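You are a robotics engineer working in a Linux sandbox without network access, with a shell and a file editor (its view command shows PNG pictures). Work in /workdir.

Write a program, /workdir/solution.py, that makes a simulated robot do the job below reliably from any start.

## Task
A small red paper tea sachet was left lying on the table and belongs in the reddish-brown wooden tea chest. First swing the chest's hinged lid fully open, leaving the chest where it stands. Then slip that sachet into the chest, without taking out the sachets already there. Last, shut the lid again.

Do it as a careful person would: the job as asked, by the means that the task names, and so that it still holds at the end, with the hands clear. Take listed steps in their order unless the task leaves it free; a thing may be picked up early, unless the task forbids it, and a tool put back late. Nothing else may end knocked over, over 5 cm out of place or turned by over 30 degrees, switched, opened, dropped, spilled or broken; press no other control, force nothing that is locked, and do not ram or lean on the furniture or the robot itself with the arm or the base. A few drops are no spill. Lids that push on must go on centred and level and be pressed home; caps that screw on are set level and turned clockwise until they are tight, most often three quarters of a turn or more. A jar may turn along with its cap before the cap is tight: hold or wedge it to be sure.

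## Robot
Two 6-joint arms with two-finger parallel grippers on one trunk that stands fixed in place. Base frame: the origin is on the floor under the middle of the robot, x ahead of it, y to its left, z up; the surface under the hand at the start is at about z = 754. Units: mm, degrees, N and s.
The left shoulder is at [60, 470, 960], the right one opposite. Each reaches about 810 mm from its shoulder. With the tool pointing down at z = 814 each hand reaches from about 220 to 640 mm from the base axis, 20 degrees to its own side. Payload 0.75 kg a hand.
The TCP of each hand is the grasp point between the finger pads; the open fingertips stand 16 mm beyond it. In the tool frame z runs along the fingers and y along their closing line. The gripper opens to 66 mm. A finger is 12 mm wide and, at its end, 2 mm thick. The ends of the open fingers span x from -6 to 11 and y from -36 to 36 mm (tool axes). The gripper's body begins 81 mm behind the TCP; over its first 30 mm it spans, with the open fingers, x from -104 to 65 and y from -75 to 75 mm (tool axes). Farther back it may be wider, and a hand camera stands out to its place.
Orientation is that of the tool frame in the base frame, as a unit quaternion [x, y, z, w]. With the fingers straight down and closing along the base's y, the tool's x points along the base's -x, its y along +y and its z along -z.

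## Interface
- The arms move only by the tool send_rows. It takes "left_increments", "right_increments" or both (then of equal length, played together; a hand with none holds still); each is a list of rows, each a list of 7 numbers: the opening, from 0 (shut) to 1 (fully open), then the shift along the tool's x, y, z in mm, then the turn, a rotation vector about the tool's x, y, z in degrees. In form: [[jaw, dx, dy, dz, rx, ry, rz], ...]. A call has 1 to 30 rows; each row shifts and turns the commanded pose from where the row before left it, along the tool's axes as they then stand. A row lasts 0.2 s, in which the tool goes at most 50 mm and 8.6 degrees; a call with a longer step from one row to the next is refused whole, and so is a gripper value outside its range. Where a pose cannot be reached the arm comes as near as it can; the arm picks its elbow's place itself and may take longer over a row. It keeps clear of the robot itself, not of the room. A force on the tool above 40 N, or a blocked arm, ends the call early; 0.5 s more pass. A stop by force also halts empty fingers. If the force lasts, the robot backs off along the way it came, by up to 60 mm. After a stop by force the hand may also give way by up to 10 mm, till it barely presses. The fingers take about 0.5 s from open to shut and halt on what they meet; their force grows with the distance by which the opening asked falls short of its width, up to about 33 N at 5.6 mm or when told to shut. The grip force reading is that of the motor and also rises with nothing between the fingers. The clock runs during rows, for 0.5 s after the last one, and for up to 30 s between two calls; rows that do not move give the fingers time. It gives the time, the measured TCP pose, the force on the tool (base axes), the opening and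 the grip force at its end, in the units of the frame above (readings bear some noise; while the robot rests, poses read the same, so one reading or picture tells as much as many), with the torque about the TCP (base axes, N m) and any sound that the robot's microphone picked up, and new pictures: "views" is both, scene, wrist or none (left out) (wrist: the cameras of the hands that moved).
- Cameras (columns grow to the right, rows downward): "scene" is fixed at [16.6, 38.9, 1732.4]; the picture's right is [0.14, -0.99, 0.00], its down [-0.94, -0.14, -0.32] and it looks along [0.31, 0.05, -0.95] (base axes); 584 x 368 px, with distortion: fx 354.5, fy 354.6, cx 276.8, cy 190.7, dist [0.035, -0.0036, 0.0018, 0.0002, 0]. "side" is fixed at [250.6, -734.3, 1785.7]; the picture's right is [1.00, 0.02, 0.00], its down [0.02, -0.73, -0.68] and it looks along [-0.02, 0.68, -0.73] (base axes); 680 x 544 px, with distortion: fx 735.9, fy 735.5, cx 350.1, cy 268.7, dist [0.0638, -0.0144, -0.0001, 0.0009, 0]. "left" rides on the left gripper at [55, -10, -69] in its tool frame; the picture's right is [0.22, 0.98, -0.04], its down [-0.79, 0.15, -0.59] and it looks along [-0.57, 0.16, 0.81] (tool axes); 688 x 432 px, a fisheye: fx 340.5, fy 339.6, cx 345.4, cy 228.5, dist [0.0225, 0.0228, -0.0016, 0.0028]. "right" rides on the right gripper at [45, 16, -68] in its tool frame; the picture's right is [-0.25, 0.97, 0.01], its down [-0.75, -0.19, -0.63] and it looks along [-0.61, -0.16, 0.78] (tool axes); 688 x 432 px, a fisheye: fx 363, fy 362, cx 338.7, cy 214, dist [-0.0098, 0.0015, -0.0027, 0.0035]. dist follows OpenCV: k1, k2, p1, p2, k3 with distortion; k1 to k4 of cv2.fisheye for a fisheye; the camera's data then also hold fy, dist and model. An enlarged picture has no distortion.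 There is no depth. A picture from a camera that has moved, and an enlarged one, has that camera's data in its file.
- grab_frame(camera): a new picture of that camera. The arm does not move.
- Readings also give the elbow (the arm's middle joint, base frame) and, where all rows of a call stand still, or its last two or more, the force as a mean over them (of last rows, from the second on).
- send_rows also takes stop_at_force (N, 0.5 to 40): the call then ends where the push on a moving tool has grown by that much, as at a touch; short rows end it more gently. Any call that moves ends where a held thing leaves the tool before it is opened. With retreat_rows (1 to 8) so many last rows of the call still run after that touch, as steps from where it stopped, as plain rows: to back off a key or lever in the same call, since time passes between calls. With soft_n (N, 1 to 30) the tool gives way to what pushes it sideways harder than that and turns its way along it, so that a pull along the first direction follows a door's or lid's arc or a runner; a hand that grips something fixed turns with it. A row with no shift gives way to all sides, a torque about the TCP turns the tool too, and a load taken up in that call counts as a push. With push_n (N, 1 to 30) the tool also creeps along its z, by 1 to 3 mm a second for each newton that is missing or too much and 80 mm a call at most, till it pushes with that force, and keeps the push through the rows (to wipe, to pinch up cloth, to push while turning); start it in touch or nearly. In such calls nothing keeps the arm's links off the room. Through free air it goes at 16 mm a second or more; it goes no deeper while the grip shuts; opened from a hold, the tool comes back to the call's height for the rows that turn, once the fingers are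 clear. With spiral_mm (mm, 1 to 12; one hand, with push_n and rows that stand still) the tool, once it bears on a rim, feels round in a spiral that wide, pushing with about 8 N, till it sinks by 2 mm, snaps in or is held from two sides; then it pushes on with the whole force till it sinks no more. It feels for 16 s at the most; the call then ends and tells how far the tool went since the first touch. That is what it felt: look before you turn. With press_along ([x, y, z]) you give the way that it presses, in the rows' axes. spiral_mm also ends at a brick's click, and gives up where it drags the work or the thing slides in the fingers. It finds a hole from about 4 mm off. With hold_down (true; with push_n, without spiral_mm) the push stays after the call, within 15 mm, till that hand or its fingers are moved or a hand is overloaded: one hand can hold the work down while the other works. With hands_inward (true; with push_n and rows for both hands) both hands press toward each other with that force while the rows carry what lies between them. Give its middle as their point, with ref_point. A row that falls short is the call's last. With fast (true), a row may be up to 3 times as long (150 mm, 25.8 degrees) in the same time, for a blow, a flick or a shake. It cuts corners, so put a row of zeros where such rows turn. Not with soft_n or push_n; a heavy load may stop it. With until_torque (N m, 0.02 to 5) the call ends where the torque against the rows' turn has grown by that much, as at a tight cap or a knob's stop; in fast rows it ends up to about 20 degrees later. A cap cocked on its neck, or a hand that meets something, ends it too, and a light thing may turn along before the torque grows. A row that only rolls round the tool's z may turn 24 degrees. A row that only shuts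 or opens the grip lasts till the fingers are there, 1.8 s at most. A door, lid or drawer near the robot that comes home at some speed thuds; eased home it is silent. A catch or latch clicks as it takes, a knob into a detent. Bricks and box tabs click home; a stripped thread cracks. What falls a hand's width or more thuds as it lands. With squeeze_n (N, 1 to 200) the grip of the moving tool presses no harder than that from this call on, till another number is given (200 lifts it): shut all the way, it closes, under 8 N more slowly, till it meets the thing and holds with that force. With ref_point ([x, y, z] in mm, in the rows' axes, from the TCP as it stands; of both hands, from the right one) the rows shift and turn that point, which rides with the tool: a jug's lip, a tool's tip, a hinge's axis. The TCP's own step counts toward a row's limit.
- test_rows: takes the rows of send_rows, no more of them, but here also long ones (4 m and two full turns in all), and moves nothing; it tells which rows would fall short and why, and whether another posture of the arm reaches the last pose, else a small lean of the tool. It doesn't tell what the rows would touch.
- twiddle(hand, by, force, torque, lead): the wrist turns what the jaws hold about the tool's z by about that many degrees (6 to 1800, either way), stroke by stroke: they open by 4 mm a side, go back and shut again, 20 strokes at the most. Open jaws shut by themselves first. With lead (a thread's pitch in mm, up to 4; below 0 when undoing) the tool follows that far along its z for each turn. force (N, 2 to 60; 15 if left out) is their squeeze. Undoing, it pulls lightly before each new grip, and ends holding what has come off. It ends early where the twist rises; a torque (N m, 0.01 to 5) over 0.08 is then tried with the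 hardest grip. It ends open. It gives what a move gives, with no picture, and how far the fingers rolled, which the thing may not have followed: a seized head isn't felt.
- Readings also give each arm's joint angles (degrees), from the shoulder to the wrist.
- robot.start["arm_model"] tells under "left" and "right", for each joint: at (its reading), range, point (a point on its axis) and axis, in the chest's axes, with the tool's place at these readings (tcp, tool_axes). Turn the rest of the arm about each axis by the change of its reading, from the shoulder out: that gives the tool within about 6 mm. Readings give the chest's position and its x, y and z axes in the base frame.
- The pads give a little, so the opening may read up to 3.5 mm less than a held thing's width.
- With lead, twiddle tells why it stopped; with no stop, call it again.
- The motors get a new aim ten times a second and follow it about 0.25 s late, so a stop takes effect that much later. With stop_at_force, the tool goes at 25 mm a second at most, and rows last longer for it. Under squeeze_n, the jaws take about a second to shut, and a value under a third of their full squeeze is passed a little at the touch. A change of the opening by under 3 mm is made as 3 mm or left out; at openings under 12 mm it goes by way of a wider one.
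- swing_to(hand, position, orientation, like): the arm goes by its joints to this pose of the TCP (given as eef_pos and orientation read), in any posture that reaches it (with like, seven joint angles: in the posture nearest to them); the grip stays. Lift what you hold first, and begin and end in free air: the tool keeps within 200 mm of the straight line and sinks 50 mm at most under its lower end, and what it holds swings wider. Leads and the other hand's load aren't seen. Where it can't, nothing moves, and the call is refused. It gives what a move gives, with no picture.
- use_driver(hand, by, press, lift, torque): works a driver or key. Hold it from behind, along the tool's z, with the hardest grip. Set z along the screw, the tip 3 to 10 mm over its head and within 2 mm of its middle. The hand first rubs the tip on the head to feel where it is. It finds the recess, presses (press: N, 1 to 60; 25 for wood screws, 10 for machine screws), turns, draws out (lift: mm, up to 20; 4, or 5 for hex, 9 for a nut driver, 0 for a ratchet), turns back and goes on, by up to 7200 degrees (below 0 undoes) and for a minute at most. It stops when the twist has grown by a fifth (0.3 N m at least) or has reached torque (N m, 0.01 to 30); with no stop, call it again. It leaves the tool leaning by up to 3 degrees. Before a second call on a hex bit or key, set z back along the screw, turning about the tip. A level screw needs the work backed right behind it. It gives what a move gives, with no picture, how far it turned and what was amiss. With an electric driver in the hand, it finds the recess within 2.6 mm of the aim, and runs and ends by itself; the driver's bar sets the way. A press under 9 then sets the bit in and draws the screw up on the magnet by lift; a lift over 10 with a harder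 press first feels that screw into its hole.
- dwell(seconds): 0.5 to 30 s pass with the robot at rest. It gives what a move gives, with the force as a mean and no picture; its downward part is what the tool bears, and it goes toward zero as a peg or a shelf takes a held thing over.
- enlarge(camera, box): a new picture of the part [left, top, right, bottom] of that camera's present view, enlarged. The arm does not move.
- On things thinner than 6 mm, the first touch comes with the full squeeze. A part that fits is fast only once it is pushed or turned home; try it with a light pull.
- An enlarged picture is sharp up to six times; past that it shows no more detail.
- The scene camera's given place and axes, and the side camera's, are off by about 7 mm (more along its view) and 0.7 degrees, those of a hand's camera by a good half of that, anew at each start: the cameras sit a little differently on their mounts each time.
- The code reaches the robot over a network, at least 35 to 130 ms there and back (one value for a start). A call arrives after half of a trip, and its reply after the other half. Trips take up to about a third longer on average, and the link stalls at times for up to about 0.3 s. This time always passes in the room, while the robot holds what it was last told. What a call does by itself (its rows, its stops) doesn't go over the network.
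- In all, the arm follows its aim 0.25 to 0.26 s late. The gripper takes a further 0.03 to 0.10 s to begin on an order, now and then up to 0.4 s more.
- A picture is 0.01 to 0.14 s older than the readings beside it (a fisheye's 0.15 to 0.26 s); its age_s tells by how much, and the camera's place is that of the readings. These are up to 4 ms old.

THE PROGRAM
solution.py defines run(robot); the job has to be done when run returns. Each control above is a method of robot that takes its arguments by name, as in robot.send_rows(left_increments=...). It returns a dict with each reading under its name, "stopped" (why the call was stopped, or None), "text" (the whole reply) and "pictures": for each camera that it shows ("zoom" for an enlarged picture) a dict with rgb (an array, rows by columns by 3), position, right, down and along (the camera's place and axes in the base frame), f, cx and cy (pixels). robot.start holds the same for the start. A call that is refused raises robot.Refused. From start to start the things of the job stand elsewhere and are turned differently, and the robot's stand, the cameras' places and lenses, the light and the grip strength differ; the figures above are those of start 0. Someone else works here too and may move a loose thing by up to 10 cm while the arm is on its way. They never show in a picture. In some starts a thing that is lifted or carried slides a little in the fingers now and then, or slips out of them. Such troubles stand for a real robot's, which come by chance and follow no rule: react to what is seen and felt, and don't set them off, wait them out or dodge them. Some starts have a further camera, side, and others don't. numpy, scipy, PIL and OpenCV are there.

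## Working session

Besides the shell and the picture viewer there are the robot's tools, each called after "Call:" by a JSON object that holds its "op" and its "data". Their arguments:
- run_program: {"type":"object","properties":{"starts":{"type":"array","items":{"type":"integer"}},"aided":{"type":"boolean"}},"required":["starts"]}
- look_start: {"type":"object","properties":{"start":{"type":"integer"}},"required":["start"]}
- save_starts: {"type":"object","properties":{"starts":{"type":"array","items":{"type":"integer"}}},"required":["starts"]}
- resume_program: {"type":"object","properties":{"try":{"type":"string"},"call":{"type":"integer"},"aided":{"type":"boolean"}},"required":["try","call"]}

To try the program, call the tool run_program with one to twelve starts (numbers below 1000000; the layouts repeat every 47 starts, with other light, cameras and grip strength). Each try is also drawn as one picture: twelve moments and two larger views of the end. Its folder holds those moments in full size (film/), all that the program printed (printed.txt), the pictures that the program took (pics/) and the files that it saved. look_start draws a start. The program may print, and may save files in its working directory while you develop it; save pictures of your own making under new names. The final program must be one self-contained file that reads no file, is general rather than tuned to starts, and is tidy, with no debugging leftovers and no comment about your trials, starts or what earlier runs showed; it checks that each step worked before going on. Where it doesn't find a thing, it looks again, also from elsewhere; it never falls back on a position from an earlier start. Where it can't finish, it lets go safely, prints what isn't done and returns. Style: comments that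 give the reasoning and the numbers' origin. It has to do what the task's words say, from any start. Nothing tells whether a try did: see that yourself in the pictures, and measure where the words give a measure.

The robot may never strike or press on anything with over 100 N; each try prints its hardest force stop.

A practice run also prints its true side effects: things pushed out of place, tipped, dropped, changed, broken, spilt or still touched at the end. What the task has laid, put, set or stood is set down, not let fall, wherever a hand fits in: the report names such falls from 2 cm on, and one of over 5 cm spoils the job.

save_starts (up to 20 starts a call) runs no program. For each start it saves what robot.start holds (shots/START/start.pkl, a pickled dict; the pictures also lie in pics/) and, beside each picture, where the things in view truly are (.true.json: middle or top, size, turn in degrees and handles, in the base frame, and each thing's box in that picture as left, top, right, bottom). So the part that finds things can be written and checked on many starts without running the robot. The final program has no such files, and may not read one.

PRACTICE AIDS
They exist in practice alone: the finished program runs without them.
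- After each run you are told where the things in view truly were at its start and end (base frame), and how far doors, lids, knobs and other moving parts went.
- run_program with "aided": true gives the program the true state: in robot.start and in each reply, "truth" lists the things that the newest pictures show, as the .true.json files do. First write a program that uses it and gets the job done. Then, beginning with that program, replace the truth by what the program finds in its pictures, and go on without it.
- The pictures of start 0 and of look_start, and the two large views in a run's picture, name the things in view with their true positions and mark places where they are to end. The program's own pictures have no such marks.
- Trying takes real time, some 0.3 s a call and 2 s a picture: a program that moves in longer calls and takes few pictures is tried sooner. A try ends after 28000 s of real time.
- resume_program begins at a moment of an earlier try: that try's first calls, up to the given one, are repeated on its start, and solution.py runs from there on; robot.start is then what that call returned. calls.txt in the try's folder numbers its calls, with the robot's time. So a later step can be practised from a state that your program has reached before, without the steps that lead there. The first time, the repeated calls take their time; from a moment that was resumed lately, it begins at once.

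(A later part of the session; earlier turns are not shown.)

View /tmp/m.png

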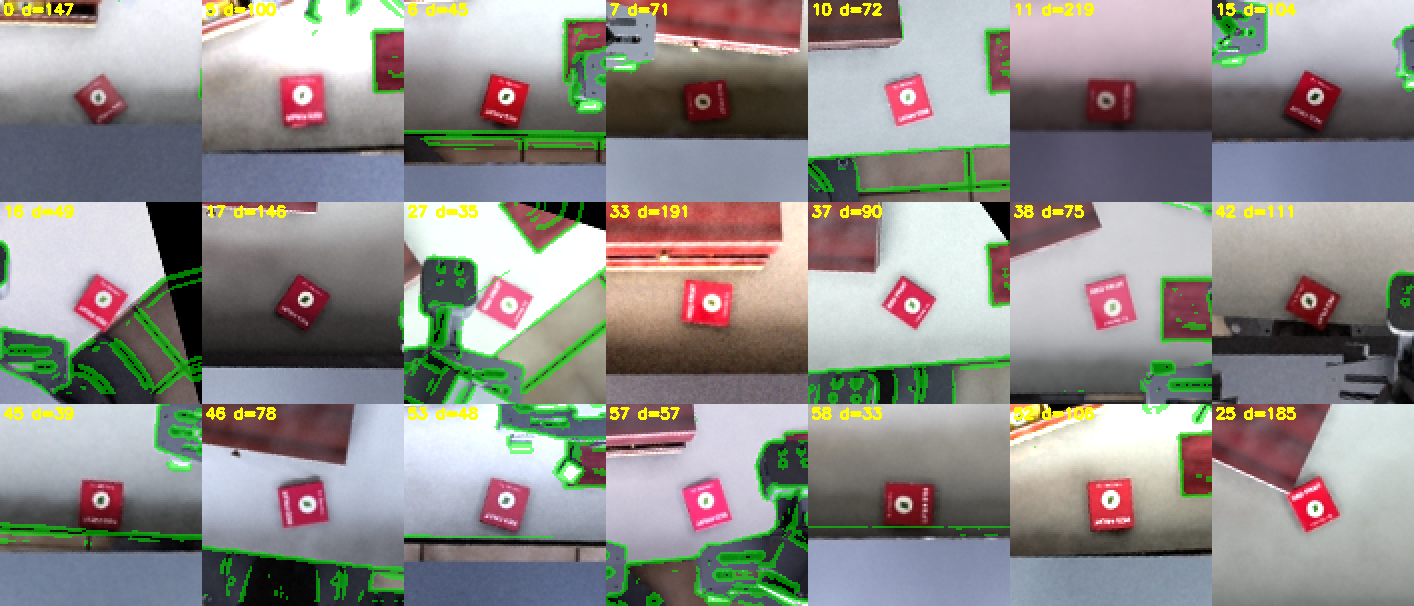

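```bash
cd /workdir && wc -l src/*.py && cat src/e_job.py
```

```text
  123 src/a_geom.py
  123 src/b_fit.py
  271 src/c_models.py
  296 src/d_arm.py
  623 src/e_job.py
 1436 total
from d_arm import *  #SRC
# ------------------------------------------------------------- the workplace

# How far off a hand may be, in mm and degrees: after a long way, and just after a look.
ROUGHLY, CLOSELY = (14, 3), (5, 1.5)


class Workplace:
    """The arms, what is known of the chest, and the looking and planning that all steps share."""

    def __init__(self, robot):
        self.robot = robot
        self.arms = Arm(robot, "left"), Arm(robot, "right")
        self.chest = None
        self.overview = None    # the picture in which the chest was last found
        self.setbacks = 0       # in the present step
        self.random = np.random.default_rng(0)

    def best_plan(self, arms, choices, room, cost):
        """Of all arms and choices, the one that best weighs room against cost: (room, arm, choice).
        A lack of room outweighs any cost; more than 15 mm or degrees of it gains nothing. After
        a setback chance has a say, so that a plan that failed is not simply repeated."""
        def worth(plan):
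            return (10 * min(plan[0], 0) + min(plan[0], 6) + min(plan[0], 15) / 3
                    - cost(*plan[2]) + self.setbacks * self.random.random())

        return max(((room(arm, *choice), arm, choice) for choice in choices for arm in arms), key=worth)

    def best_way(self, arm, choices, way, cost, opening):
        """The choice for one arm, where `way` gives the poses that each choice has to reach."""
        plan = self.best_plan([arm], choices, lambda arm, *c: arm.ease_along(way(*c), opening), cost)
        'survey' in way.__qualname__ or log('plan', way.__qualname__.split('.')[1], arm.name, plan[0], plan[2])  #DBG
        return plan[2]

    def views(self):
        """Pictures to search in: the fixed cameras', then the hands' from high over the table."""
        for arm in self.arms:
            arm.park()
        for camera in ("scene", "side"):
            if camera in self.robot.start["pictures"]:
                yield camera, View(self.robot.grab_frame(camera=camera)["pictures"][camera])
        for y, arm in product((100, 250, 400), self.arms):
            arm.swing(pose(downward(-90 * arm.side), (330, y * arm.side, TABLE_Z + 300)))
            view = arm.look()
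            arm.park()
            yield arm.name, view

    def enlarged(self, camera, view, points):
        """The part of a fixed camera's view that holds the points. A hand's is close enough as it is."""
        if view.fisheye:
            return view
        pixels = np.clip(view.project(points), 0, view.size)
        middle, half = (pixels.max(0) + pixels.min(0)) / 2, np.maximum(np.ptp(pixels, axis=0) / 2 + 15, 50)
        box = np.r_[np.maximum(middle - half, 0), np.minimum(middle + half, view.size)]
        return View(self.robot.enlarge(camera=camera, box=box.astype(int).tolist())["pictures"]["zoom"])

    def find_chest(self):
        """Looks where it was last seen, else wherever something is like it."""
        known = [self.chest] if self.chest else []
        for camera, view in self.views():
            likely = red_rectangles(view, level_grid((500, 0, TABLE_Z + 60), 600, 5), (175, 315), 0.14, 3)
            for guess in known + [Chest(shifted(T, -60 * UP), 1.0, 0) for T in likely]:
                corners = guess.world(list(product((-90, 120), (-165, 165), (0, 200))))
                overview = self.enlarged(camera, view, corners)
                chest, share = fit_chest(overview, guess)
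                log('chest', camera, chest.T[:3, 3], chest.yaw, chest.scale, chest.angle, share); tell(self)  #DBG
                if share > 0.62:
                    self.chest, self.overview = chest, overview
                    return
        raise Setback("the chest was not found")

    def locate(self, arm, doubt=CLOSELY, angles=None):
        """Learns from the hand camera where the hand is against the chest, and the lid's angle."""
        angles = [self.chest.angle] if angles is None else angles
        T, angle, share = arm.sight_chest(arm.look(), self.chest, angles, *doubt)
        log('  sight chest', T[:3, 3] - arm.tool()[:3, 3], to_rotvec(arm.tool()[:3, :3].T @ T[:3, :3]), 'angle', angle, 'share', share)  #DBG
        if share < 0.5 or not -5 < angle < Chest.OPEN + 8:
            raise Setback("the hand camera does not show the chest where it was")
        arm.learn(T)
        self.chest.angle = np.clip(angle, 0, Chest.OPEN)


# ------------------------------------------------------------------- the lid

class Lid:
    """Opening and shutting. The left hand works the lid, the right one steadies the chest."""

    # The hinge is about as stiff as the chest's grip on the table. Past this angle the force on
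    # the lid is mostly level and would slide the chest, so there the other hand holds it down.
    HALF_OPEN = 45

    def __init__(self, place):
        self.place = place
        self.arm, self.helper = place.arms
        self.surveyed = None    # the angle that the hand camera last measured

    def is_open(self):
        # The scene camera reads a raised lid to within 2 degrees.
        return self.place.chest.angle > Chest.OPEN - 4

    def is_shut(self):
        # From above, a lid that is ajar looks much like a shut one. The hand camera sees the gap.
        return self.place.chest.angle < 20 and self.surveyed < 1.5

    def survey(self, low, high):
        """Looks from where both base and lid are in view, which tells the angle to a degree. It is
        sought between low and high. An upright lid's lean shows only from above its top."""
        place, arm, chest = self.place, self.arm, self.place.chest

        def way(back, turn, pitch):
            spot = (-back - 10, -1.5 * turn, 250) if high > 85 else (-back, -1.5 * turn, 170)
            return [placing(downward(chest.yaw + turn, pitch), TIP, chest.world(spot))]

        choice = place.best_way(arm, product((115, 140), range(-45, 46, 15), (20, 30)), way,
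                                lambda back, turn, pitch: abs(turn) / 15 + pitch / 10 - back / 25, JAWS)
        arm.approach(*way(*choice), jaw=JAWS)
        low, high = np.clip((low, high), 0, Chest.OPEN)
        place.locate(arm, ROUGHLY, np.linspace(low, high, int(high - low) // 6 + 2))
        if self.surveyed is None:   # the fixed camera's error is the same for both arms
            self.helper.estimate[6:] = arm.estimate[6:]
        self.surveyed = chest.angle
        log(' survey', chest.angle, arm.estimate, arm.errors[1] - arm.estimate[6:], to_rotvec(arm.errors[2])); tell(place)  #DBG

    def turn_by_knob(self, goal):
        """Pinches the knob, which then pivots between the pads, and leads it along its arc."""
        place, chest = self.place, self.place.chest
        start, lifting = chest.angle, goal > chest.angle

        def pinch(angle, roll, pitch):
            # The knob's middle stands 12 mm off the lid. It is taken as deep between the fingers
            # as leaves their nearer corner 3 mm clear of the wood.
            (x, corner), slant = (1.3, 2.8) if lifting else (4, -4.4), np.radians(pitch + start)
            depth = min((9 - corner * np.cos(slant)) / np.sin(slant), 11.5)
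            R = chest.T[:3, :3] @ rot("y", angle) @ rot("x", roll) @ downward(0, pitch + angle)
            return placing(R, (x, 0, TIP[2] - depth), chest.knob(angle))

        def way(*choice):
            return drawn_back(pinch(start, *choice), 85), pinch(start, *choice), pinch(goal, *choice)

        def plan(arm):
            pitches = (30, 40, 20, 50) if lifting else (75, 65, 85, 55)
            return place.best_plan([arm], product(range(-60, 61, 15), pitches),
                                   lambda arm, *choice: arm.ease_along(way(*choice), 45),
                                   lambda roll, pitch: abs(roll) / 15 + pitches.index(pitch) / 2)

        room, arm, choice = plan(self.arm)
        if room < 1 and self.helper.parked:     # a far chest that faces the other shoulder
            room, arm, choice = max((room, arm, choice), plan(self.helper), key=lambda p: p[0])
        log('plan', 'turn_by_knob', arm.name, room, choice)  #DBG
        if arm is self.helper:
            self.arm.park()
        arm.approach(way(*choice)[0], jaw=45)
        place.locate(arm, (8, 2) if arm is self.arm else ROUGHLY)   # the lid's ends are still in view
        trim = np.zeros(3)
        for attempt in range(3):
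            # The joints stick on short moves, so each attempt takes a run-up.
            arm.move(drawn_back(pinch(chest.angle, *choice), 25))
            if not attempt:
                place.locate(arm)
            target = pinch(chest.angle, *choice)
            arm.move(shifted(target, trim), step=10)
            trim += target[:3, 3] - arm.tool()[:3, 3]
            place.locate(arm)
            miss = (inverse(arm.tool()) @ pinch(chest.angle, *choice))[:3, 3]
            log(' knob miss', miss); tell(place)  #DBG
            if np.all(np.abs(miss) < (3.5, 5, 3.5)):    # the pads are 10 mm wide at their ends
                break
        else:
            raise Setback("the fingers did not get round the knob")
        arm.grip(0, squeeze_n=25)
        log(' gripped', arm.opening / chest.scale)  #DBG
        if arm.opening < 5:
            raise Setback("the fingers missed the knob")
        with suppress(Setback):     # should the knob slip out, the survey tells how far it got
            # The lead of 5 mm makes up for the arm's sag under the lid.
            arm.move(*[shifted(pinch(angle, *choice), 5 * lifting * UP)
                       for angle in np.linspace(chest.angle, goal, 10)])
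        arm.grip(45)
        arm.move(drawn_back(arm.tool(), 30))
        if arm is self.helper:
            arm.park()
        self.survey(*sorted((start, goal)))

    def hold_chest(self):
        """The helper lays its shut fingers across the rim of the side wall and presses down."""
        place, arm, chest = self.place, self.helper, self.place.chest

        def way(x, beyond, turn, pitch):
            # The soft arm presses with some 15 N when sent 7 mm too deep. That is surer than
            # push_n, whose force reading holds as much friction.
            T = placing(downward(chest.yaw - turn * arm.side, pitch), (8.4 + beyond / 5, 0, TIP[2] - beyond),
                        chest.world((x, 144 * arm.side, 45)))
            return shifted(drawn_back(T, 60), 50 * UP), shifted(T, 25 * UP), T, shifted(T, 7 * (T[:3, 0] - UP))

        def cost(x, beyond, turn, pitch):
            return -x / 8 - beyond + abs(turn - 70) / 15 + abs(pitch - 55) / 10

        def plan():
            choices = product((-45, -58, -68), (12, 6, 0), range(30, 101, 10), (45, 55, 60, 65))
            return way(*place.best_way(arm, choices, way, cost, 0))

        far = plan()[0]
        arm.approach(shifted(drawn_back(far, 70), 40 * UP), far, jaw=45)
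        place.locate(arm, ROUGHLY)
        _, near, touching, pressing = plan()    # anew, now that the hand's error is known
        arm.move(near, strict=False)
        place.locate(arm)
        arm.grip(0, squeeze_n=20)
        arm.move(touching, pressing, step=8, strict=False)
        log(' held', arm.tool()[:3, 3] - pressing[:3, 3], arm.reply['right_wrist_force']); tell(place)  #DBG

    def let_chest_go(self):
        """Lifts the fingers off the rim before drawing them back, lest they drag the chest."""
        arm = self.helper
        if not arm.parked:
            T = arm.tool()
            arm.move(shifted(T, 25 * (UP - T[:3, 0])), shifted(drawn_back(T, 130), 100 * UP), strict=False)
            arm.park()
            log(' let go'); tell(self.place)  #DBG

    @contextmanager
    def steadied(self):
        try:
            self.hold_chest()
            yield
        finally:
            self.let_chest_go()

    def touching(self, angle, outside, depth, y, R):
        """The pose in which the shut fingers, `depth` past the lid's front edge, touch the lid."""
        chest = self.place.chest
        fingers = np.concatenate([finger_outline(0, side, np.arange(80.0)) for side in (-1, 1)])
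        on_lid = (fingers - TIP) @ R.T @ chest.T[:3, :3] @ rot("y", angle) / chest.scale
        along, across = on_lid[:, 0] + depth, on_lid[:, 2]
        if outside:
            z = 36 - across[along > 0].min()
        else:       # the rim of the lid's front wall or its ceiling, whichever comes first
            z = min(-across[abs(along - 3) < 3].max(initial=-99), 30 - across[along > 0].max())
        return placing(R, TIP, chest.world(apply(chest.lid(angle), (depth - 155, y, z))))

    def push_open(self):
        """Pushes the half-open lid from inside. The first push ends well short of the stop and
        shows how far the lid trails the hand, so that the second does not shove the chest."""
        arm, chest = self.arm, self.place.chest
        start = chest.angle

        def touch(angle, y, turn, pitch):
            R = downward(chest.yaw + turn, np.interp(angle, (self.HALF_OPEN, Chest.OPEN), (55, pitch)))
            depth = np.interp(angle, (self.HALF_OPEN, 70), (30, 22))
            return self.touching(angle, False, depth, y * arm.side, R)

        def way(*choice):
            poses = [touch(angle, *choice) for angle in (start - 10, 70, 100)]
            return drawn_back(poses[0], 60), *poses

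        # Pushing on the helper's half of the lid turns the chest less.
        choices = product(range(-40, 81, 30), range(-60, 61, 15), (25, 40, 55, 70))
        choice = self.place.best_way(arm, choices, way,
                                     lambda y, turn, pitch: y / 20 + abs(turn) / 30 + pitch / 20, 0)
        goal, errors = 78 if start < 70 else Chest.OPEN, arm.errors
        for _ in range(4):
            before = chest.angle
            arm.errors = errors     # the pushes must be alike for the lag to carry over
            poses = [touch(angle, *choice) for angle in np.r_[np.arange(before - 10, goal, 4), goal]]
            arm.move(drawn_back(poses[0], 60), jaw=0)
            arm.move(*poses)
            arm.move(touch(goal - 15, *choice), drawn_back(touch(goal - 15, *choice), 40))
            log(' to', goal)  #DBG
            self.survey(before, goal)
            stuck = chest.angle < before + 1
            if chest.angle > Chest.OPEN - (5 if stuck else 1.5):
                return
            if stuck:
                break
            goal += min(Chest.OPEN + 1.5 - chest.angle, 24 if goal < Chest.OPEN else 2.5)
        raise Setback("the lid did not go fully open")

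    def push_shut(self):
        """Eases the half-open lid down from above, and on by 4 degrees to press it home."""
        arm, chest = self.arm, self.place.chest
        start = chest.angle

        def touch(angle, y, turn, pitch):
            return self.touching(angle, True, 32, y, downward(chest.yaw + turn, pitch))

        def way(*choice):
< truncated lines 294-355 >
... standing it in a free compartment."""

    SLOPES = (58, 51, 65, 44, 72)   # at which it may be stood, best first: the others lean at 58
    SQUEEZE = 8                     # N: ample for a few grams, and too little to crumple it
    BARE = 48                       # of table round its middle: half its width, a nudge, a finger

    def __init__(self, place):
        self.place = place
        self.before = None      # the compartments' colours as the lid was opened
        self.slot = None        # y of the compartment that is to take the sachet
        self.picked_at = None   # the tool's pose where the sachet was taken up

    def is_done(self):
        """Whether one of the eight compartments has changed colour against the others, by 0.5 in
        the logarithm. An empty one is nearly black, which also tells where there is room."""
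        chest, view = self.place.chest, self.place.overview
        patches = [chest.world(level_grid((x, y, 33), 12, 2)) for x in (-33, 30) for y in Chest.SLOTS]
        colours = np.log([sample(view.rgb, view.project(patch)).mean((0, 1)) + 10 for patch in patches])
        log(' slots', np.exp(colours.max(1)))  #DBG
        if self.picked_at is None:
            self.before, self.slot = colours, Chest.SLOTS[np.argmin(colours[:4].max(1))]
        change = colours - self.before
        log(' stowed', (10 * np.linalg.norm(change - np.median(change, 0), axis=1)).round())  #DBG
        return np.linalg.norm(change - np.median(change, 0), axis=1).max() > 0.5

    def find(self):
        """The sachet, and the picture that shows it."""
        place, chest = self.place, self.place.chest
        grid = level_grid((450, 0, TABLE_Z + 2.5), 500, 3)
        for camera, view in place.views():
            hidden = chest.hides(grid, view.pose[:3, 3], 3)
            for T in red_rectangles(view, grid, Sachet.SIZE[:2] * chest.scale, 0.8, 5, hidden):
                guess = Sachet(T, chest.scale)
                sachet, share = fit_sachet(place.enlarged(camera, view, guess.corners()), guess)
                log('sachet', camera, sachet.centre, sachet.yaw, 'w', sachet.scale * 60, chest.scale * 60, share)  #DBG
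                if share > 0.78:
                    return sachet, view
        raise Setback("the sachet was not found")

    def bare_table(self, sachet, view):
        """A function from points to their distance from the table's edge and from other things.
        The chest and the robot's plate are left out, since their shapes are known anyway."""
        grid, eye = level_grid(sachet.centre, 360, 3), view.pose[:3, 3]
        # The sachet and its shadow, up to 18 mm wide, may cover part of the table's edge,
        # which is therefore drawn through from what shows on either side.
        covered = box_distance(apply(inverse(sachet.T), grid), -sachet.half, sachet.half) < 18
        seen = sharp_edges(view, grid) & ~(covered | self.place.chest.hides(grid, eye, 15)
                                           | behind(grid, eye, [PLATFORM], 20))
        near = (seen & (np.linalg.norm(grid - sachet.centre, axis=2) < 150)).astype(np.uint8)
        lines, through = cv2.HoughLinesP(near, 1, np.pi / 180, 35, minLineLength=70, maxLineGap=45), 0 * near
        if lines is not None:
            cv2.polylines(through, lines.reshape(-1, 2, 2), False, 1)
        bounds = cKDTree(grid[np.where(covered, through > 0, seen)])
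        show_table(view, grid, np.where(covered, through > 0, seen))  #DBG
        return lambda points: bounds.query(points)[0]

    def room(self, arm, poses, opening):
        chest = self.place.chest
        return min(min(arm.ease(T, opening), chest.distance(apply(T, hand_outline(opening))).min()) for T in poses)

    def in_slot(self, held, slope):
        """The tool pose that leans the held sachet on the divider like the others, as deep as
        the fingers allow: they are too wide for the compartment and stay 5 mm above its walls."""
        chest, R = self.place.chest, rot("y", -slope)
        rise = Sachet.SIZE[0] / 2 - (Chest.DIVIDER[2] - Chest.FLOOR) / R[2, 0]
        middle = Chest.DIVIDER + (0, self.slot, 0) + R @ (rise, 0, 5)
        T = pose(chest.T[:3, :3] @ R, chest.world(middle)) @ inverse(held.T)
        lack = max(50 - chest.own(apply(T, TIP))[2], 2)
        return shifted(T, chest.T[:3, :3] @ R[:, 0] * lack * chest.scale / R[2, 0])

    def plan_pick(self, sachet):
        """The same arm must also reach the compartment, holding the sachet as it took it."""
        @lru_cache
        def room_at_slot(arm, lean):
            held = Sachet(inverse(astride(sachet, 0, lean, 1, 0, -3, 12)) @ sachet.T, sachet.scale)
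            return max(min(arm.ease(T), above_table(T)) for T in (self.in_slot(held, s) for s in self.SLOPES))

        def room(arm, *choice):
            poses = [astride(sachet, *choice, *stage) for stage in ((10, -6), (0, 11), (0, 11, 12))]
            return min(self.room(arm, poses + [shifted(poses[0], 100 * UP)], JAWS),
                       room_at_slot(arm, choice[1]) + 5)

        return self.place.best_plan(self.place.arms, product((0, 180), (-20, -10, 0, 10), (-1, 1)), room,
                                    lambda flip, lean, side: abs(lean) / 6)

    @staticmethod
    def come_down(arm, sachet, hover, T, jaw):
        """Sets the fingers down at T, steering by the sachet. They are sent too deep, so that
        stopping short proves a touch; the result is how much higher than T that was."""
        for stop, doubt in ((hover, ROUGHLY), (shifted(T, 22 * UP), CLOSELY)):
            arm.approach(stop, jaw=jaw)
            tool, share = arm.sight_sachet(arm.look(), sachet, *doubt)
            log('  sight sachet', tool[:3, 3] - arm.tool()[:3, 3], to_rotvec(arm.tool()[:3, :3].T @ tool[:3, :3]), 'share', share)  #DBG
            if share < 0.6:
                raise Setback("the sachet is no longer where it was")
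            arm.learn(tool)
        for depth in (4, 8):
            arm.move(shifted(T, -depth * UP), step=6)
            high = arm.tool()[2, 3] - T[2, 3]
            if high > 1.5 - depth:
                return high
        raise Setback("the fingers met nothing where they came down")

    def slide(self, sachet, bare):
        """Where the open hand would not fit round the sachet, the fingertips press on top of it and
        slide it to the nearest place where it will: straight, or round the chest's corner."""
        chest, spread = self.place.chest, 24

        def cost(course):
            # It should come no nearer to the table's edge or to other things, and end well clear.
            clear = bare(sachet.centre + course)
            lack = max(min(clear[0], self.BARE) - clear.min(), 0) + max(self.BARE + 12 - clear[-1], 0)
            return np.linalg.norm(np.diff(course, axis=0), axis=1).sum() + 10 * lack

        @lru_cache(None)
        def room_after(*shift):
            return self.plan_pick(Sachet(shifted(sachet.T, shift), sachet.scale))[0]

        courses = [np.r_[np.linspace((0, 0, 0), bend, 8, endpoint=False), np.linspace(bend, (x, y, 0), 9)]
                   @ chest.T[:3, :3].T for x in range(-100, 161, 20) for y in range(-260, 261, 20)
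                   for bend in ((x / 2, y / 2, 0), (x, 0, 0), (0, y, 0), (x / 4, y, 0))]
        outline = apply(sachet.T, sachet.outline_from(sachet.centre + 500 * UP)[::6, 0] * sachet.scale)
        gap = min(chest.distance(outline).min() - 1, 5)
        for course in sorted(courses, key=cost):
            if ((sachet.centre + course[-1])[0] < PLATFORM[1][0] + 60
                    or chest.distance(outline + course[:, None]).min() < gap or room_after(*course[-1]) < 11):
                continue

            def way(yaw, pitch):
                T = placing(downward(yaw, pitch), TIP + (5 * np.sign(pitch), 0, 0), sachet.centre + sachet.half * UP)
                return [drawn_back(T, 100)] + [shifted(T, shift) for shift in course[::4]]

            room, arm, choice = self.place.best_plan(
                self.place.arms, product(range(-150, 181, 30), (0, 15, -15, -30)),
                lambda arm, *c: self.room(arm, way(*c), spread), lambda yaw, pitch: abs(pitch) / 10)
            if room > 3:
                log('plan slide', arm.name, room, choice, course[8], course[-1], cost(course))  #DBG
                hover, *poses = way(*choice)
                high = self.come_down(arm, sachet, hover, poses[0], spread)
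                log(' down', high); tell(self.place)  #DBG
                arm.move(*[shifted(T, (high - 3) * UP) for T in poses[1:]], step=8)
                arm.move(shifted(arm.tool(), 30 * UP))
                log(' slid'); tell(self.place)  #DBG
                return True
        return False

    def pick(self, sachet, arm, choice):
        """The jaws may be only a millimetre wider than the sachet. So one finger is set down
        beside it and keeps nudging it along while the hand rolls upright: the other finger then
        comes down just beyond the far edge."""
        def hand(*stage):
            return astride(sachet, *choice, *stage)

        high = self.come_down(arm, sachet, shifted(hand(10, -6), 100 * UP), hand(10, -6), JAWS)
        arm.move(*[shifted(hand(9 - k, 2 + k), high * UP) for k in np.linspace(0, 9, 8)], step=3)
        # Held off its middle, it later reaches down to the compartment's floor.
        arm.move(shifted(hand(0, 11, 14), (high - 1.5) * UP), step=4)
        log(' astride', high, arm.tool()[2, 3] - hand(0, 11)[2, 3] - high)  #DBG
        if arm.tool()[2, 3] - hand(0, 11)[2, 3] - high > 3.5:
            raise Setback("a finger came down on the sachet")
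        arm.grip(0, squeeze_n=self.SQUEEZE)
        centred = hand(0, sachet.half[1] - JAWS / 2, 11)
        arm.held = Sachet(inverse(centred) @ sachet.T @ pose(rot("z", choice[0])), sachet.scale)
        self.picked_at = arm.tool()
        arm.move(shifted(arm.tool(), 18 * UP), step=8)
        arm.check_held()

    def take_up(self):
        """Picks the sachet up, after sliding it clear if need be; gives the arm that has it."""
        for slides_left in (3, 2, 1, 0):
            sachet, view = self.find()
            bare = self.bare_table(sachet, view)
            room, arm, choice = self.plan_pick(sachet)
            log('plan pick', arm.name, room, choice, bare(sachet.centre))  #DBG
            if (room >= 6 and bare(sachet.centre) > self.BARE) or not (slides_left and self.slide(sachet, bare)):
                break
        if room < -3:
            raise Setback("no hand can get round the sachet")
        self.pick(sachet, arm, choice)
        return arm

    def put_in(self, arm):
        place, chest = self.place, self.place.chest

        def way(slope, long_way, turn):
            target = self.in_slot(arm.held, slope)
            # From here the camera sees the chest's base past the sachet; later only the lid.
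            before = placing(downward(chest.yaw + turn, 25), TIP, chest.world((-115, self.slot - turn, 135)))
            raised = shifted(arm.tool(), (before[2, 3] - arm.tool()[2, 3]) * UP)
            return raised, *carrying(raised, before, long_way), shifted(target, 65 * UP), target

        def cost(slope, long_way, turn):
            return self.SLOPES.index(slope) / 2 + long_way + abs(turn) / 20

        slopes = [s for s in self.SLOPES if above_table(self.in_slot(arm.held, s)) > 0] or [min(self.SLOPES)]
        choice = place.best_way(arm, product(slopes, (False, True), (0, -25, 25)), way, cost, JAWS)
        *there, above, _ = way(*choice)
        for poses, doubt in ((there, ROUGHLY), ([above], CLOSELY)):
            arm.move(*poses)
            arm.check_held()
            place.locate(arm, doubt)
        target = self.in_slot(arm.held, choice[0])
        arm.move(shifted(target, 45 * UP), target, step=8)
        log(' placed', arm.tool()[:3, 3] - target[:3, 3])  #DBG
        arm.check_held()
        log(' lowest', chest.own(apply(arm.tool(), arm.held.corners()))[:, 2].min())  #DBG
        # It is let go only once its lower edge is within 2 cm of the compartment's floor.
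        if chest.own(apply(arm.tool(), arm.held.corners()))[:, 2].min() > Chest.FLOOR + 19:
            raise Setback("the sachet caught on the compartment's edge")
        arm.held = None
        arm.grip(JAWS)
        arm.move(drawn_back(arm.tool(), 25), step=8)
        arm.move(shifted(drawn_back(arm.tool(), 30), 60 * UP))

    def stow(self):
        self.put_in(next((arm for arm in self.place.arms if arm.holds()), None) or self.take_up())

    def put_back(self):
        """Lays a sachet that could not be stowed down where it was taken up."""
        for arm in self.place.arms:
            if arm.holds():
                arm.swing(arm.aloft(self.picked_at))
                arm.move(shifted(self.picked_at, 100 * UP), self.picked_at, step=15)
                arm.held = None
                arm.grip(JAWS)


# ------------------------------------------------------------------- the job

def withdraw(place):
    """Lets go of the knob and backs the hands out the way their fingers point. A hand that has
    the sachet only rises clear of the chest, so that the sachet stays low."""
    for arm in place.arms:
        try:
            if arm.holds():
                arm.move(shifted(arm.tool(), max(TABLE_Z + 140 - arm.tool()[2, 3], 0) * UP), strict=False)
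            elif not arm.parked:
                if arm.jaw == 0 and arm.opening > 3:
                    arm.grip(min(arm.opening + 25, JAWS))
                arm.move(shifted(drawn_back(arm.tool(), 70), 15 * UP), strict=False)
                arm.park()
        except (Setback, place.robot.Refused) as trouble:
            print(f"The {arm.name} hand could not withdraw: {trouble}")


def achieve(place, name, act, is_done, tries=6):
    """Looks, acts and looks again, till the pictures show the step done or the tries are spent."""
    for place.setbacks in range(tries + 1):
        try:
            if not any(arm.holds() for arm in place.arms):
                place.find_chest()
                if is_done():
                    return True
            if place.setbacks < tries:
                act()
        except (Setback, place.robot.Refused) as trouble:
            print(f"Setback while trying to {name}: {trouble}")
            log('SETBACK', trouble)  #DBG
            withdraw(place)
    return False


def run(robot):
    place = Workplace(robot)
    lid, stowing = Lid(place), Stowing(place)
    steps = [("open the lid", lid.open, lid.is_open),
             ("put the sachet into the chest", stowing.stow, stowing.is_done),
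             ("shut the lid", lid.shut, lid.is_shut)]
    for number, step in enumerate(steps):
        if not achieve(place, *step):
            with suppress(Setback, robot.Refused):
                stowing.put_back()
            withdraw(place)
            print("Not done:", "; ".join(name for name, _, _ in steps[number:]))
            return
    print("Done: the sachet is in the chest and the lid is shut.")
```

```bash
cd /workdir && sed -n 285,360p src/e_job.py
```

```text
        def way(*choice):
            poses = [touch(angle, *choice) for angle in (start + 8, start / 2, -4)]
            over = shifted(poses[0], 45 * UP)
            return shifted(over, -80 * chest.T[:3, 0]), over, *poses

        def cost(y, turn, pitch):       # beside the knob, and not slanting across it
            return 9 * (y * turn > 0) + abs(turn) / 30 + pitch / 10

        choice = self.place.best_way(arm, product((-30, 30), range(-60, 61, 15), (35, 45, 55, 65)), way, cost, 0)
        angles = np.r_[np.arange(start + 8, 8, -4), np.arange(6.5, -5, -1.5)]
        arm.move(*way(*choice)[:2], *[touch(angle, *choice) for angle in angles], jaw=0)
        arm.move(shifted(arm.tool(), 40 * UP))
        self.survey(0, start)

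    def open(self):
        chest = self.place.chest
        self.survey(chest.angle - 18, chest.angle + 18)
        if chest.angle < self.HALF_OPEN - 8:
            self.turn_by_knob(self.HALF_OPEN + 2)
        if chest.angle < self.HALF_OPEN - 8:
            raise Setback("the lid did not come up with the knob")
        with self.steadied():
            self.push_open()

    def shut(self):
        chest = self.place.chest
        self.survey(chest.angle - 18, chest.angle + 18)
        if chest.angle > self.HALF_OPEN + 15:
            with self.steadied():
                self.turn_by_knob(self.HALF_OPEN)
        if chest.angle > self.HALF_OPEN + 15:
            raise Setback("the lid did not come down with the knob")
        self.push_shut()


# ---------------------------------------------------------------- the sachet

def astride(sachet, flip, lean, side, roll, push, slide=0):
    """The open hand across the sachet's width with one fingertip on the table, `push` mm past
    that side's edge, and the other raised by the roll. It stands `slide` mm off the middle."""
    corner = 5 * np.sign(lean)      # of the fingertip, which is lowest when the hand leans
    T = placing(rot("x", -roll * side) @ downward(0, lean), TIP + (corner, side * JAWS / 2, 0),
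                np.array([slide - corner, side * (sachet.half[1] - push), -sachet.half[2]]))
    return sachet.T @ pose(rot("z", flip)) @ T


def above_table(T):
    """Room under the hand, less 15 mm for things that lie on the table."""
    return apply(T, hand_outline(JAWS))[:, 2].min() - TABLE_Z - 15


def carrying(A, B, long_way):
    """Poses from A to B that turn about the upright and tilt only late. The long way round
    serves where the short one would run the wrist into its stop."""
    yaw = wrap(heading(B[:3, 1]) - heading(A[:3, 1]))
    yaw -= 360 * np.sign(yaw) * long_way
    tilt = to_rotvec(rot("z", -yaw) @ B[:3, :3] @ A[:3, :3].T)
    return [pose(rot("z", yaw * k) @ from_rotvec(tilt * k * k) @ A[:3, :3], A[:3, 3] * (1 - k) + B[:3, 3] * k)
            for k in np.linspace(0.1, 1, 10)]


class Stowing:
    """Taking the sachet off the table and standing it in a free compartment."""

    SLOPES = (58, 51, 65, 44, 72)   # at which it may be stood, best first: the others lean at 58
    SQUEEZE = 8                     # N: ample for a few grams, and too little to crumple it
    BARE = 48                       # of table round its middle: half its width, a nudge, a finger

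    def __init__(self, place):
        self.place = place
        self.before = None      # the compartments' colours as the lid was opened
        self.slot = None        # y of the compartment that is to take the sachet
        self.picked_at = None   # the tool's pose where the sachet was taken up

    def is_done(self):
```

```bash
cd /workdir && cat src/a_geom.py src/b_fit.py
```

```text
from contextlib import contextmanager, suppress
from functools import lru_cache
from itertools import product

import cv2
import numpy as np
from scipy.spatial import cKDTree
from scipy.spatial.transform import Rotation

# ------------------------------------------------------------------ geometry
# Poses are 4 x 4 matrices; lengths are in mm and angles in degrees.

UP = np.array([0.0, 0.0, 1.0])


def unit(v):
    v = np.asarray(v, float)
    return v / (np.linalg.norm(v, axis=-1, keepdims=True) + 1e-12)


def rot(axis, degrees):
    c, s = np.cos(np.radians(degrees)), np.sin(np.radians(degrees))
    return np.array({"x": [[1, 0, 0], [0, c, -s], [0, s, c]],
                     "y": [[c, 0, s], [0, 1, 0], [-s, 0, c]],
                     "z": [[c, -s, 0], [s, c, 0], [0, 0, 1]]}[axis])


def from_rotvec(degrees):
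    return cv2.Rodrigues(np.radians(np.asarray(degrees, float)))[0]


def to_rotvec(R):
    return Rotation.from_matrix(R).as_rotvec(degrees=True)


def pose(R=np.eye(3), position=(0, 0, 0)):
    T = np.eye(4)
    T[:3, :3], T[:3, 3] = R, position
    return T


def inverse(T):
    return pose(T[:3, :3].T, -T[:3, :3].T @ T[:3, 3])


def apply(T, points):
    return np.asarray(points, float) @ T[:3, :3].T + T[:3, 3]


def shifted(T, by):
    return pose(T[:3, :3], T[:3, 3] + by)


def nudged(T, change):
    """T shifted by change[:3] and turned about its origin by change[3:6]."""
    return pose(from_rotvec(change[3:6]) @ T[:3, :3], T[:3, 3] + change[:3])


def nudge(A, B):
    """The change that takes A to B."""
    return np.r_[B[:3, 3] - A[:3, 3], to_rotvec(B[:3, :3] @ A[:3, :3].T)]


def heading(v):
    return np.degrees(np.arctan2(v[1], v[0]))


def wrap(degrees, period=360):
    return (degrees + period / 2) % period - period / 2


def poses_between(A, B, step, turn=6.0):
    """Evenly spaced poses from A (left out) to B."""
    change = nudge(A, B)
    n = max(1, int(np.ceil(max(np.linalg.norm(change[:3]) / step, np.linalg.norm(change[3:]) / turn))))
    return [nudged(A, change * i / n) for i in range(1, n + 1)]


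# ------------------------------------------------------------------ pictures

class View:
    """A picture with its lens and its camera's pose."""

    def __init__(self, picture):
        self.rgb = np.asarray(picture["rgb"], np.float32)
        self.size = np.array(self.rgb.shape[1::-1])
        axes = np.column_stack([picture[k] for k in ("right", "down", "along")])
        self.pose = pose(Rotation.from_matrix(axes).as_matrix(), picture["position"])
        self.f = np.array([picture["f"], picture.get("fy", picture["f"])])
        self.centre = np.array([picture["cx"], picture["cy"]])
        self.fisheye = picture.get("model") == "fisheye"
        self.dist = np.r_[picture.get("dist", []), np.zeros(5)][:5]

    def lens(self, points):
        """Pixels of points given in the camera's frame."""
        xy, z, k = points[..., :2], points[..., 2:], self.dist
        if self.fisheye:
            t = np.arctan2(np.linalg.norm(xy, axis=-1, keepdims=True), z)
            t2 = np.minimum(t * t, 2.0)     # the polynomial only holds within the picture
            xy = unit(xy) * t * (1 + t2 * (k[0] + t2 * (k[1] + t2 * (k[2] + t2 * k[3]))))
        else:
            xy = xy / np.maximum(z, 1.0)
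            if k.any():
                x, y = xy[..., :1], xy[..., 1:]
                r2 = np.minimum(x * x + y * y, 2.0)
                xy = (xy * (1 + r2 * (k[0] + r2 * (k[1] + r2 * k[4])) + 2 * (k[2] * y + k[3] * x))
                      + r2 * k[[3, 2]])
        return xy * self.f + self.centre

    def project(self, points):
        """Pixels of points given in the base frame."""
        return self.lens(apply(inverse(self.pose), points))

    def shows(self, pixels, margin=2):
        return np.all((pixels >= margin) & (pixels <= self.size - 1 - margin), axis=-1)


def sample(image, pixels):
    """The image's values at pixels (rows x columns x 2), interpolated."""
    return cv2.remap(image, pixels.astype(np.float32), None, cv2.INTER_LINEAR,
                     borderMode=cv2.BORDER_REPLICATE)


from a_geom import *  #SRC
# -------------------------------------------------------------- edge fitting
# Everything is located by laying a wire model over a picture. A model is a function
# from its parameters to "ticks" in the camera's frame: an array N x 2 x 3 that holds
# points on the edges, each with a second point 1 mm further along its edge.

def ticks(a, b, spacing):
    a, b = np.asarray(a, float), np.asarray(b, float)
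    n = max(2, int(round(np.linalg.norm(b - a) / spacing)))
    points = a + (b - a) * ((np.arange(n) + 0.5) / n)[:, None]
    return np.stack([points, points + unit(b - a)], axis=1)


class Edges:
    """The edges of one picture, and the fitting of a model to them."""

    def __init__(self, view, image=None, faint=2.0):
        """Without an image, all colour edges count. With one (a single channel), only those
        that have the higher value to the right of the tick. faint: half-weight gradient."""
        self.view, self.faint, self.signed = view, faint, image is not None
        if image is None:
            image = 100 * np.log(view.rgb + 30)     # edges in shade then count like lit ones
        image = cv2.GaussianBlur(image.astype(np.float32), (0, 0), 1.0)
        self.gx, self.gy = (cv2.Sobel(image, cv2.CV_32F, *d, scale=1 / 8) for d in ((1, 0), (0, 1)))
        self.hidden = np.zeros(view.rgb.shape[:2], np.float32)

    def _across(self, model, x, reach):
        """Pixels and normals of the ticks, and the edges found across each of them."""
        ends = self.view.lens(model(x))
        at, along = ends[:, 0], unit(ends[:, 1] - ends[:, 0])
        normal = along[:, ::-1] * [-1, 1]
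        steps = np.arange(-reach - 1, reach + 2)
        pixels = at[:, None] + steps[:, None] * normal[:, None]
        gx, gy = (np.atleast_3d(sample(g, pixels)) for g in (self.gx, self.gy))
        nx, ny = normal[:, :1, None], normal[:, 1:, None]
        rise = gx * nx + gy * ny
        rise = rise[..., 0] if self.signed else np.linalg.norm(rise, axis=2)
        askew = np.linalg.norm(gy * nx - gx * ny, axis=2)[:, 1:-1]
        before, here, after = rise[:, :-2], rise[:, 1:-1], rise[:, 2:]
        seen = (self.view.shows(pixels) & (sample(self.hidden, pixels) == 0))[:, 1:-1]
        strength = np.maximum(here - 2 * askew, 0) * ((here > before) & (here >= after) & seen)
        place = steps[1:-1] + np.clip((after - before) / (2 * (2 * here - before - after) + 1e-6), -1, 1)
        return at, normal, place, strength ** 2 / (strength ** 2 + self.faint ** 2), seen[:, reach]

    def _slopes(self, model, x, sigma, at, normal):
        """How far each tick moves across its edge, in pixels for one sigma of each parameter."""
        return np.column_stack([np.sum((self.view.lens(model(x + d * 0.01)[:, 0]) - at) * normal, 1) * 100
                                for d in np.diag(sigma)])

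    def support(self, model, x, within=1.5):
        """For each tick, how well an edge bears it out (0 to 1), and whether it is in view."""
        _, _, place, weight, seen = self._across(model, x, int(2 * within) + 1)
        return np.max(weight * np.exp(-0.5 * (place / within) ** 2), axis=1), seen

    def share(self, model, x):
        """The share of the ticks in view that lie on an edge; small if few are in view."""
        borne, seen = self.support(model, x)
        return borne[seen].sum() / max(seen.sum(), 60)

    def evidence(self, model, x):
        """Ticks on an edge less ticks off one. Unlike the share, this compares models of
        different size fairly: a shut chest has few edges, and most are also an open one's."""
        borne, seen = self.support(model, x)
        return np.sum(2 * borne[seen] - 1)

    def refine(self, model, x, mean, sigma, widths=(5, 3, 2, 1.5, 1.2)):
        """Pulls the model onto the edges near it; mean and sigma say what was known before."""
        x = np.array(x, float)
        for width in widths:
            at, normal, place, weight, _ = self._across(model, x, int(3 * width) + 1)
            J = self._slopes(model, x, sigma, at, normal)
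            step = np.zeros(len(x))
            for _ in range(5):
                pull = weight * np.exp(-0.5 * ((place - (J @ step)[:, None]) / width) ** 2)
                # 0.15 stands for "no edge here". Neighbouring ticks share their errors,
                # so each counts as a measurement of only 2 px (a weight of 1/4).
                pull /= 4 * (pull.sum(1, keepdims=True) + 0.15)
                step = np.linalg.solve((J.T * pull.sum(1)) @ J + np.eye(len(x)),
                                       J.T @ (pull * place).sum(1) - (x - mean) / sigma)
            x += step * sigma
        return x

    def guesses(self, model, mean, sigma, count, reach=90):
        """Distinct parameter sets near which the model meets many edges. Random draws are
        improved step by step against a table of the edges across each tick."""
        at, normal, _, weight, _ = self._across(model, mean, reach)
        J = self._slopes(model, mean, sigma, at, normal).astype(np.float32)
        rows = np.arange(len(J)) * (2 * reach + 1) + reach
        stride = np.linalg.cholesky(np.linalg.inv(J.T @ J / len(J) + 25 * np.eye(len(mean))))
        random = np.random.default_rng(0)
        draws = random.normal(size=(6000, len(mean))) * 1.2
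        for width, keep in ((8, 1200), (4, 400), (2, 200)):
            table = cv2.GaussianBlur(weight.astype(np.float32), (6 * width + 1, 1), width)
            table = np.minimum(table * width * 2.5, 1)
            # Cluttered parts of the picture have edges everywhere and so prove less.
            table = (table - 0.5 * cv2.blur(table, (41, 1))).ravel()

            def worth(d):
                moved = np.clip(np.rint(d.astype(np.float32) @ J.T), -reach, reach).astype(int)
                return table[moved + rows].sum(1) - (d ** 2).sum(1)

            draws = draws[np.argsort(-worth(draws))[:keep]]
            value = worth(draws)
            for _ in range(12):
                trial = draws + random.normal(size=draws.shape) @ stride.T * width * 0.45
                trial_value = worth(trial)
                better = trial_value > value
                draws[better], value[better] = trial[better], trial_value[better]
        chosen = []
        for d in draws[np.argsort(-value)]:
            if len(chosen) < count and all(np.sqrt(np.mean((J @ (d - c)) ** 2)) > 4 for c in chosen):
                chosen.append(d)
        return [mean + d * sigma for d in chosen]

    def fit(self, model, mean, sigma, tries=8):
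        """The best parameters, and their share."""
        mean, sigma = np.asarray(mean, float), np.asarray(sigma, float)
        starts = [mean] + (self.guesses(model, mean, sigma, tries) if tries else [])
        best = max((self.refine(model, x, mean, sigma) for x in starts),
                   key=lambda x: self.support(model, x)[0].sum() - np.sum(((x - mean) / sigma) ** 2))
        return best, self.share(model, best)
```

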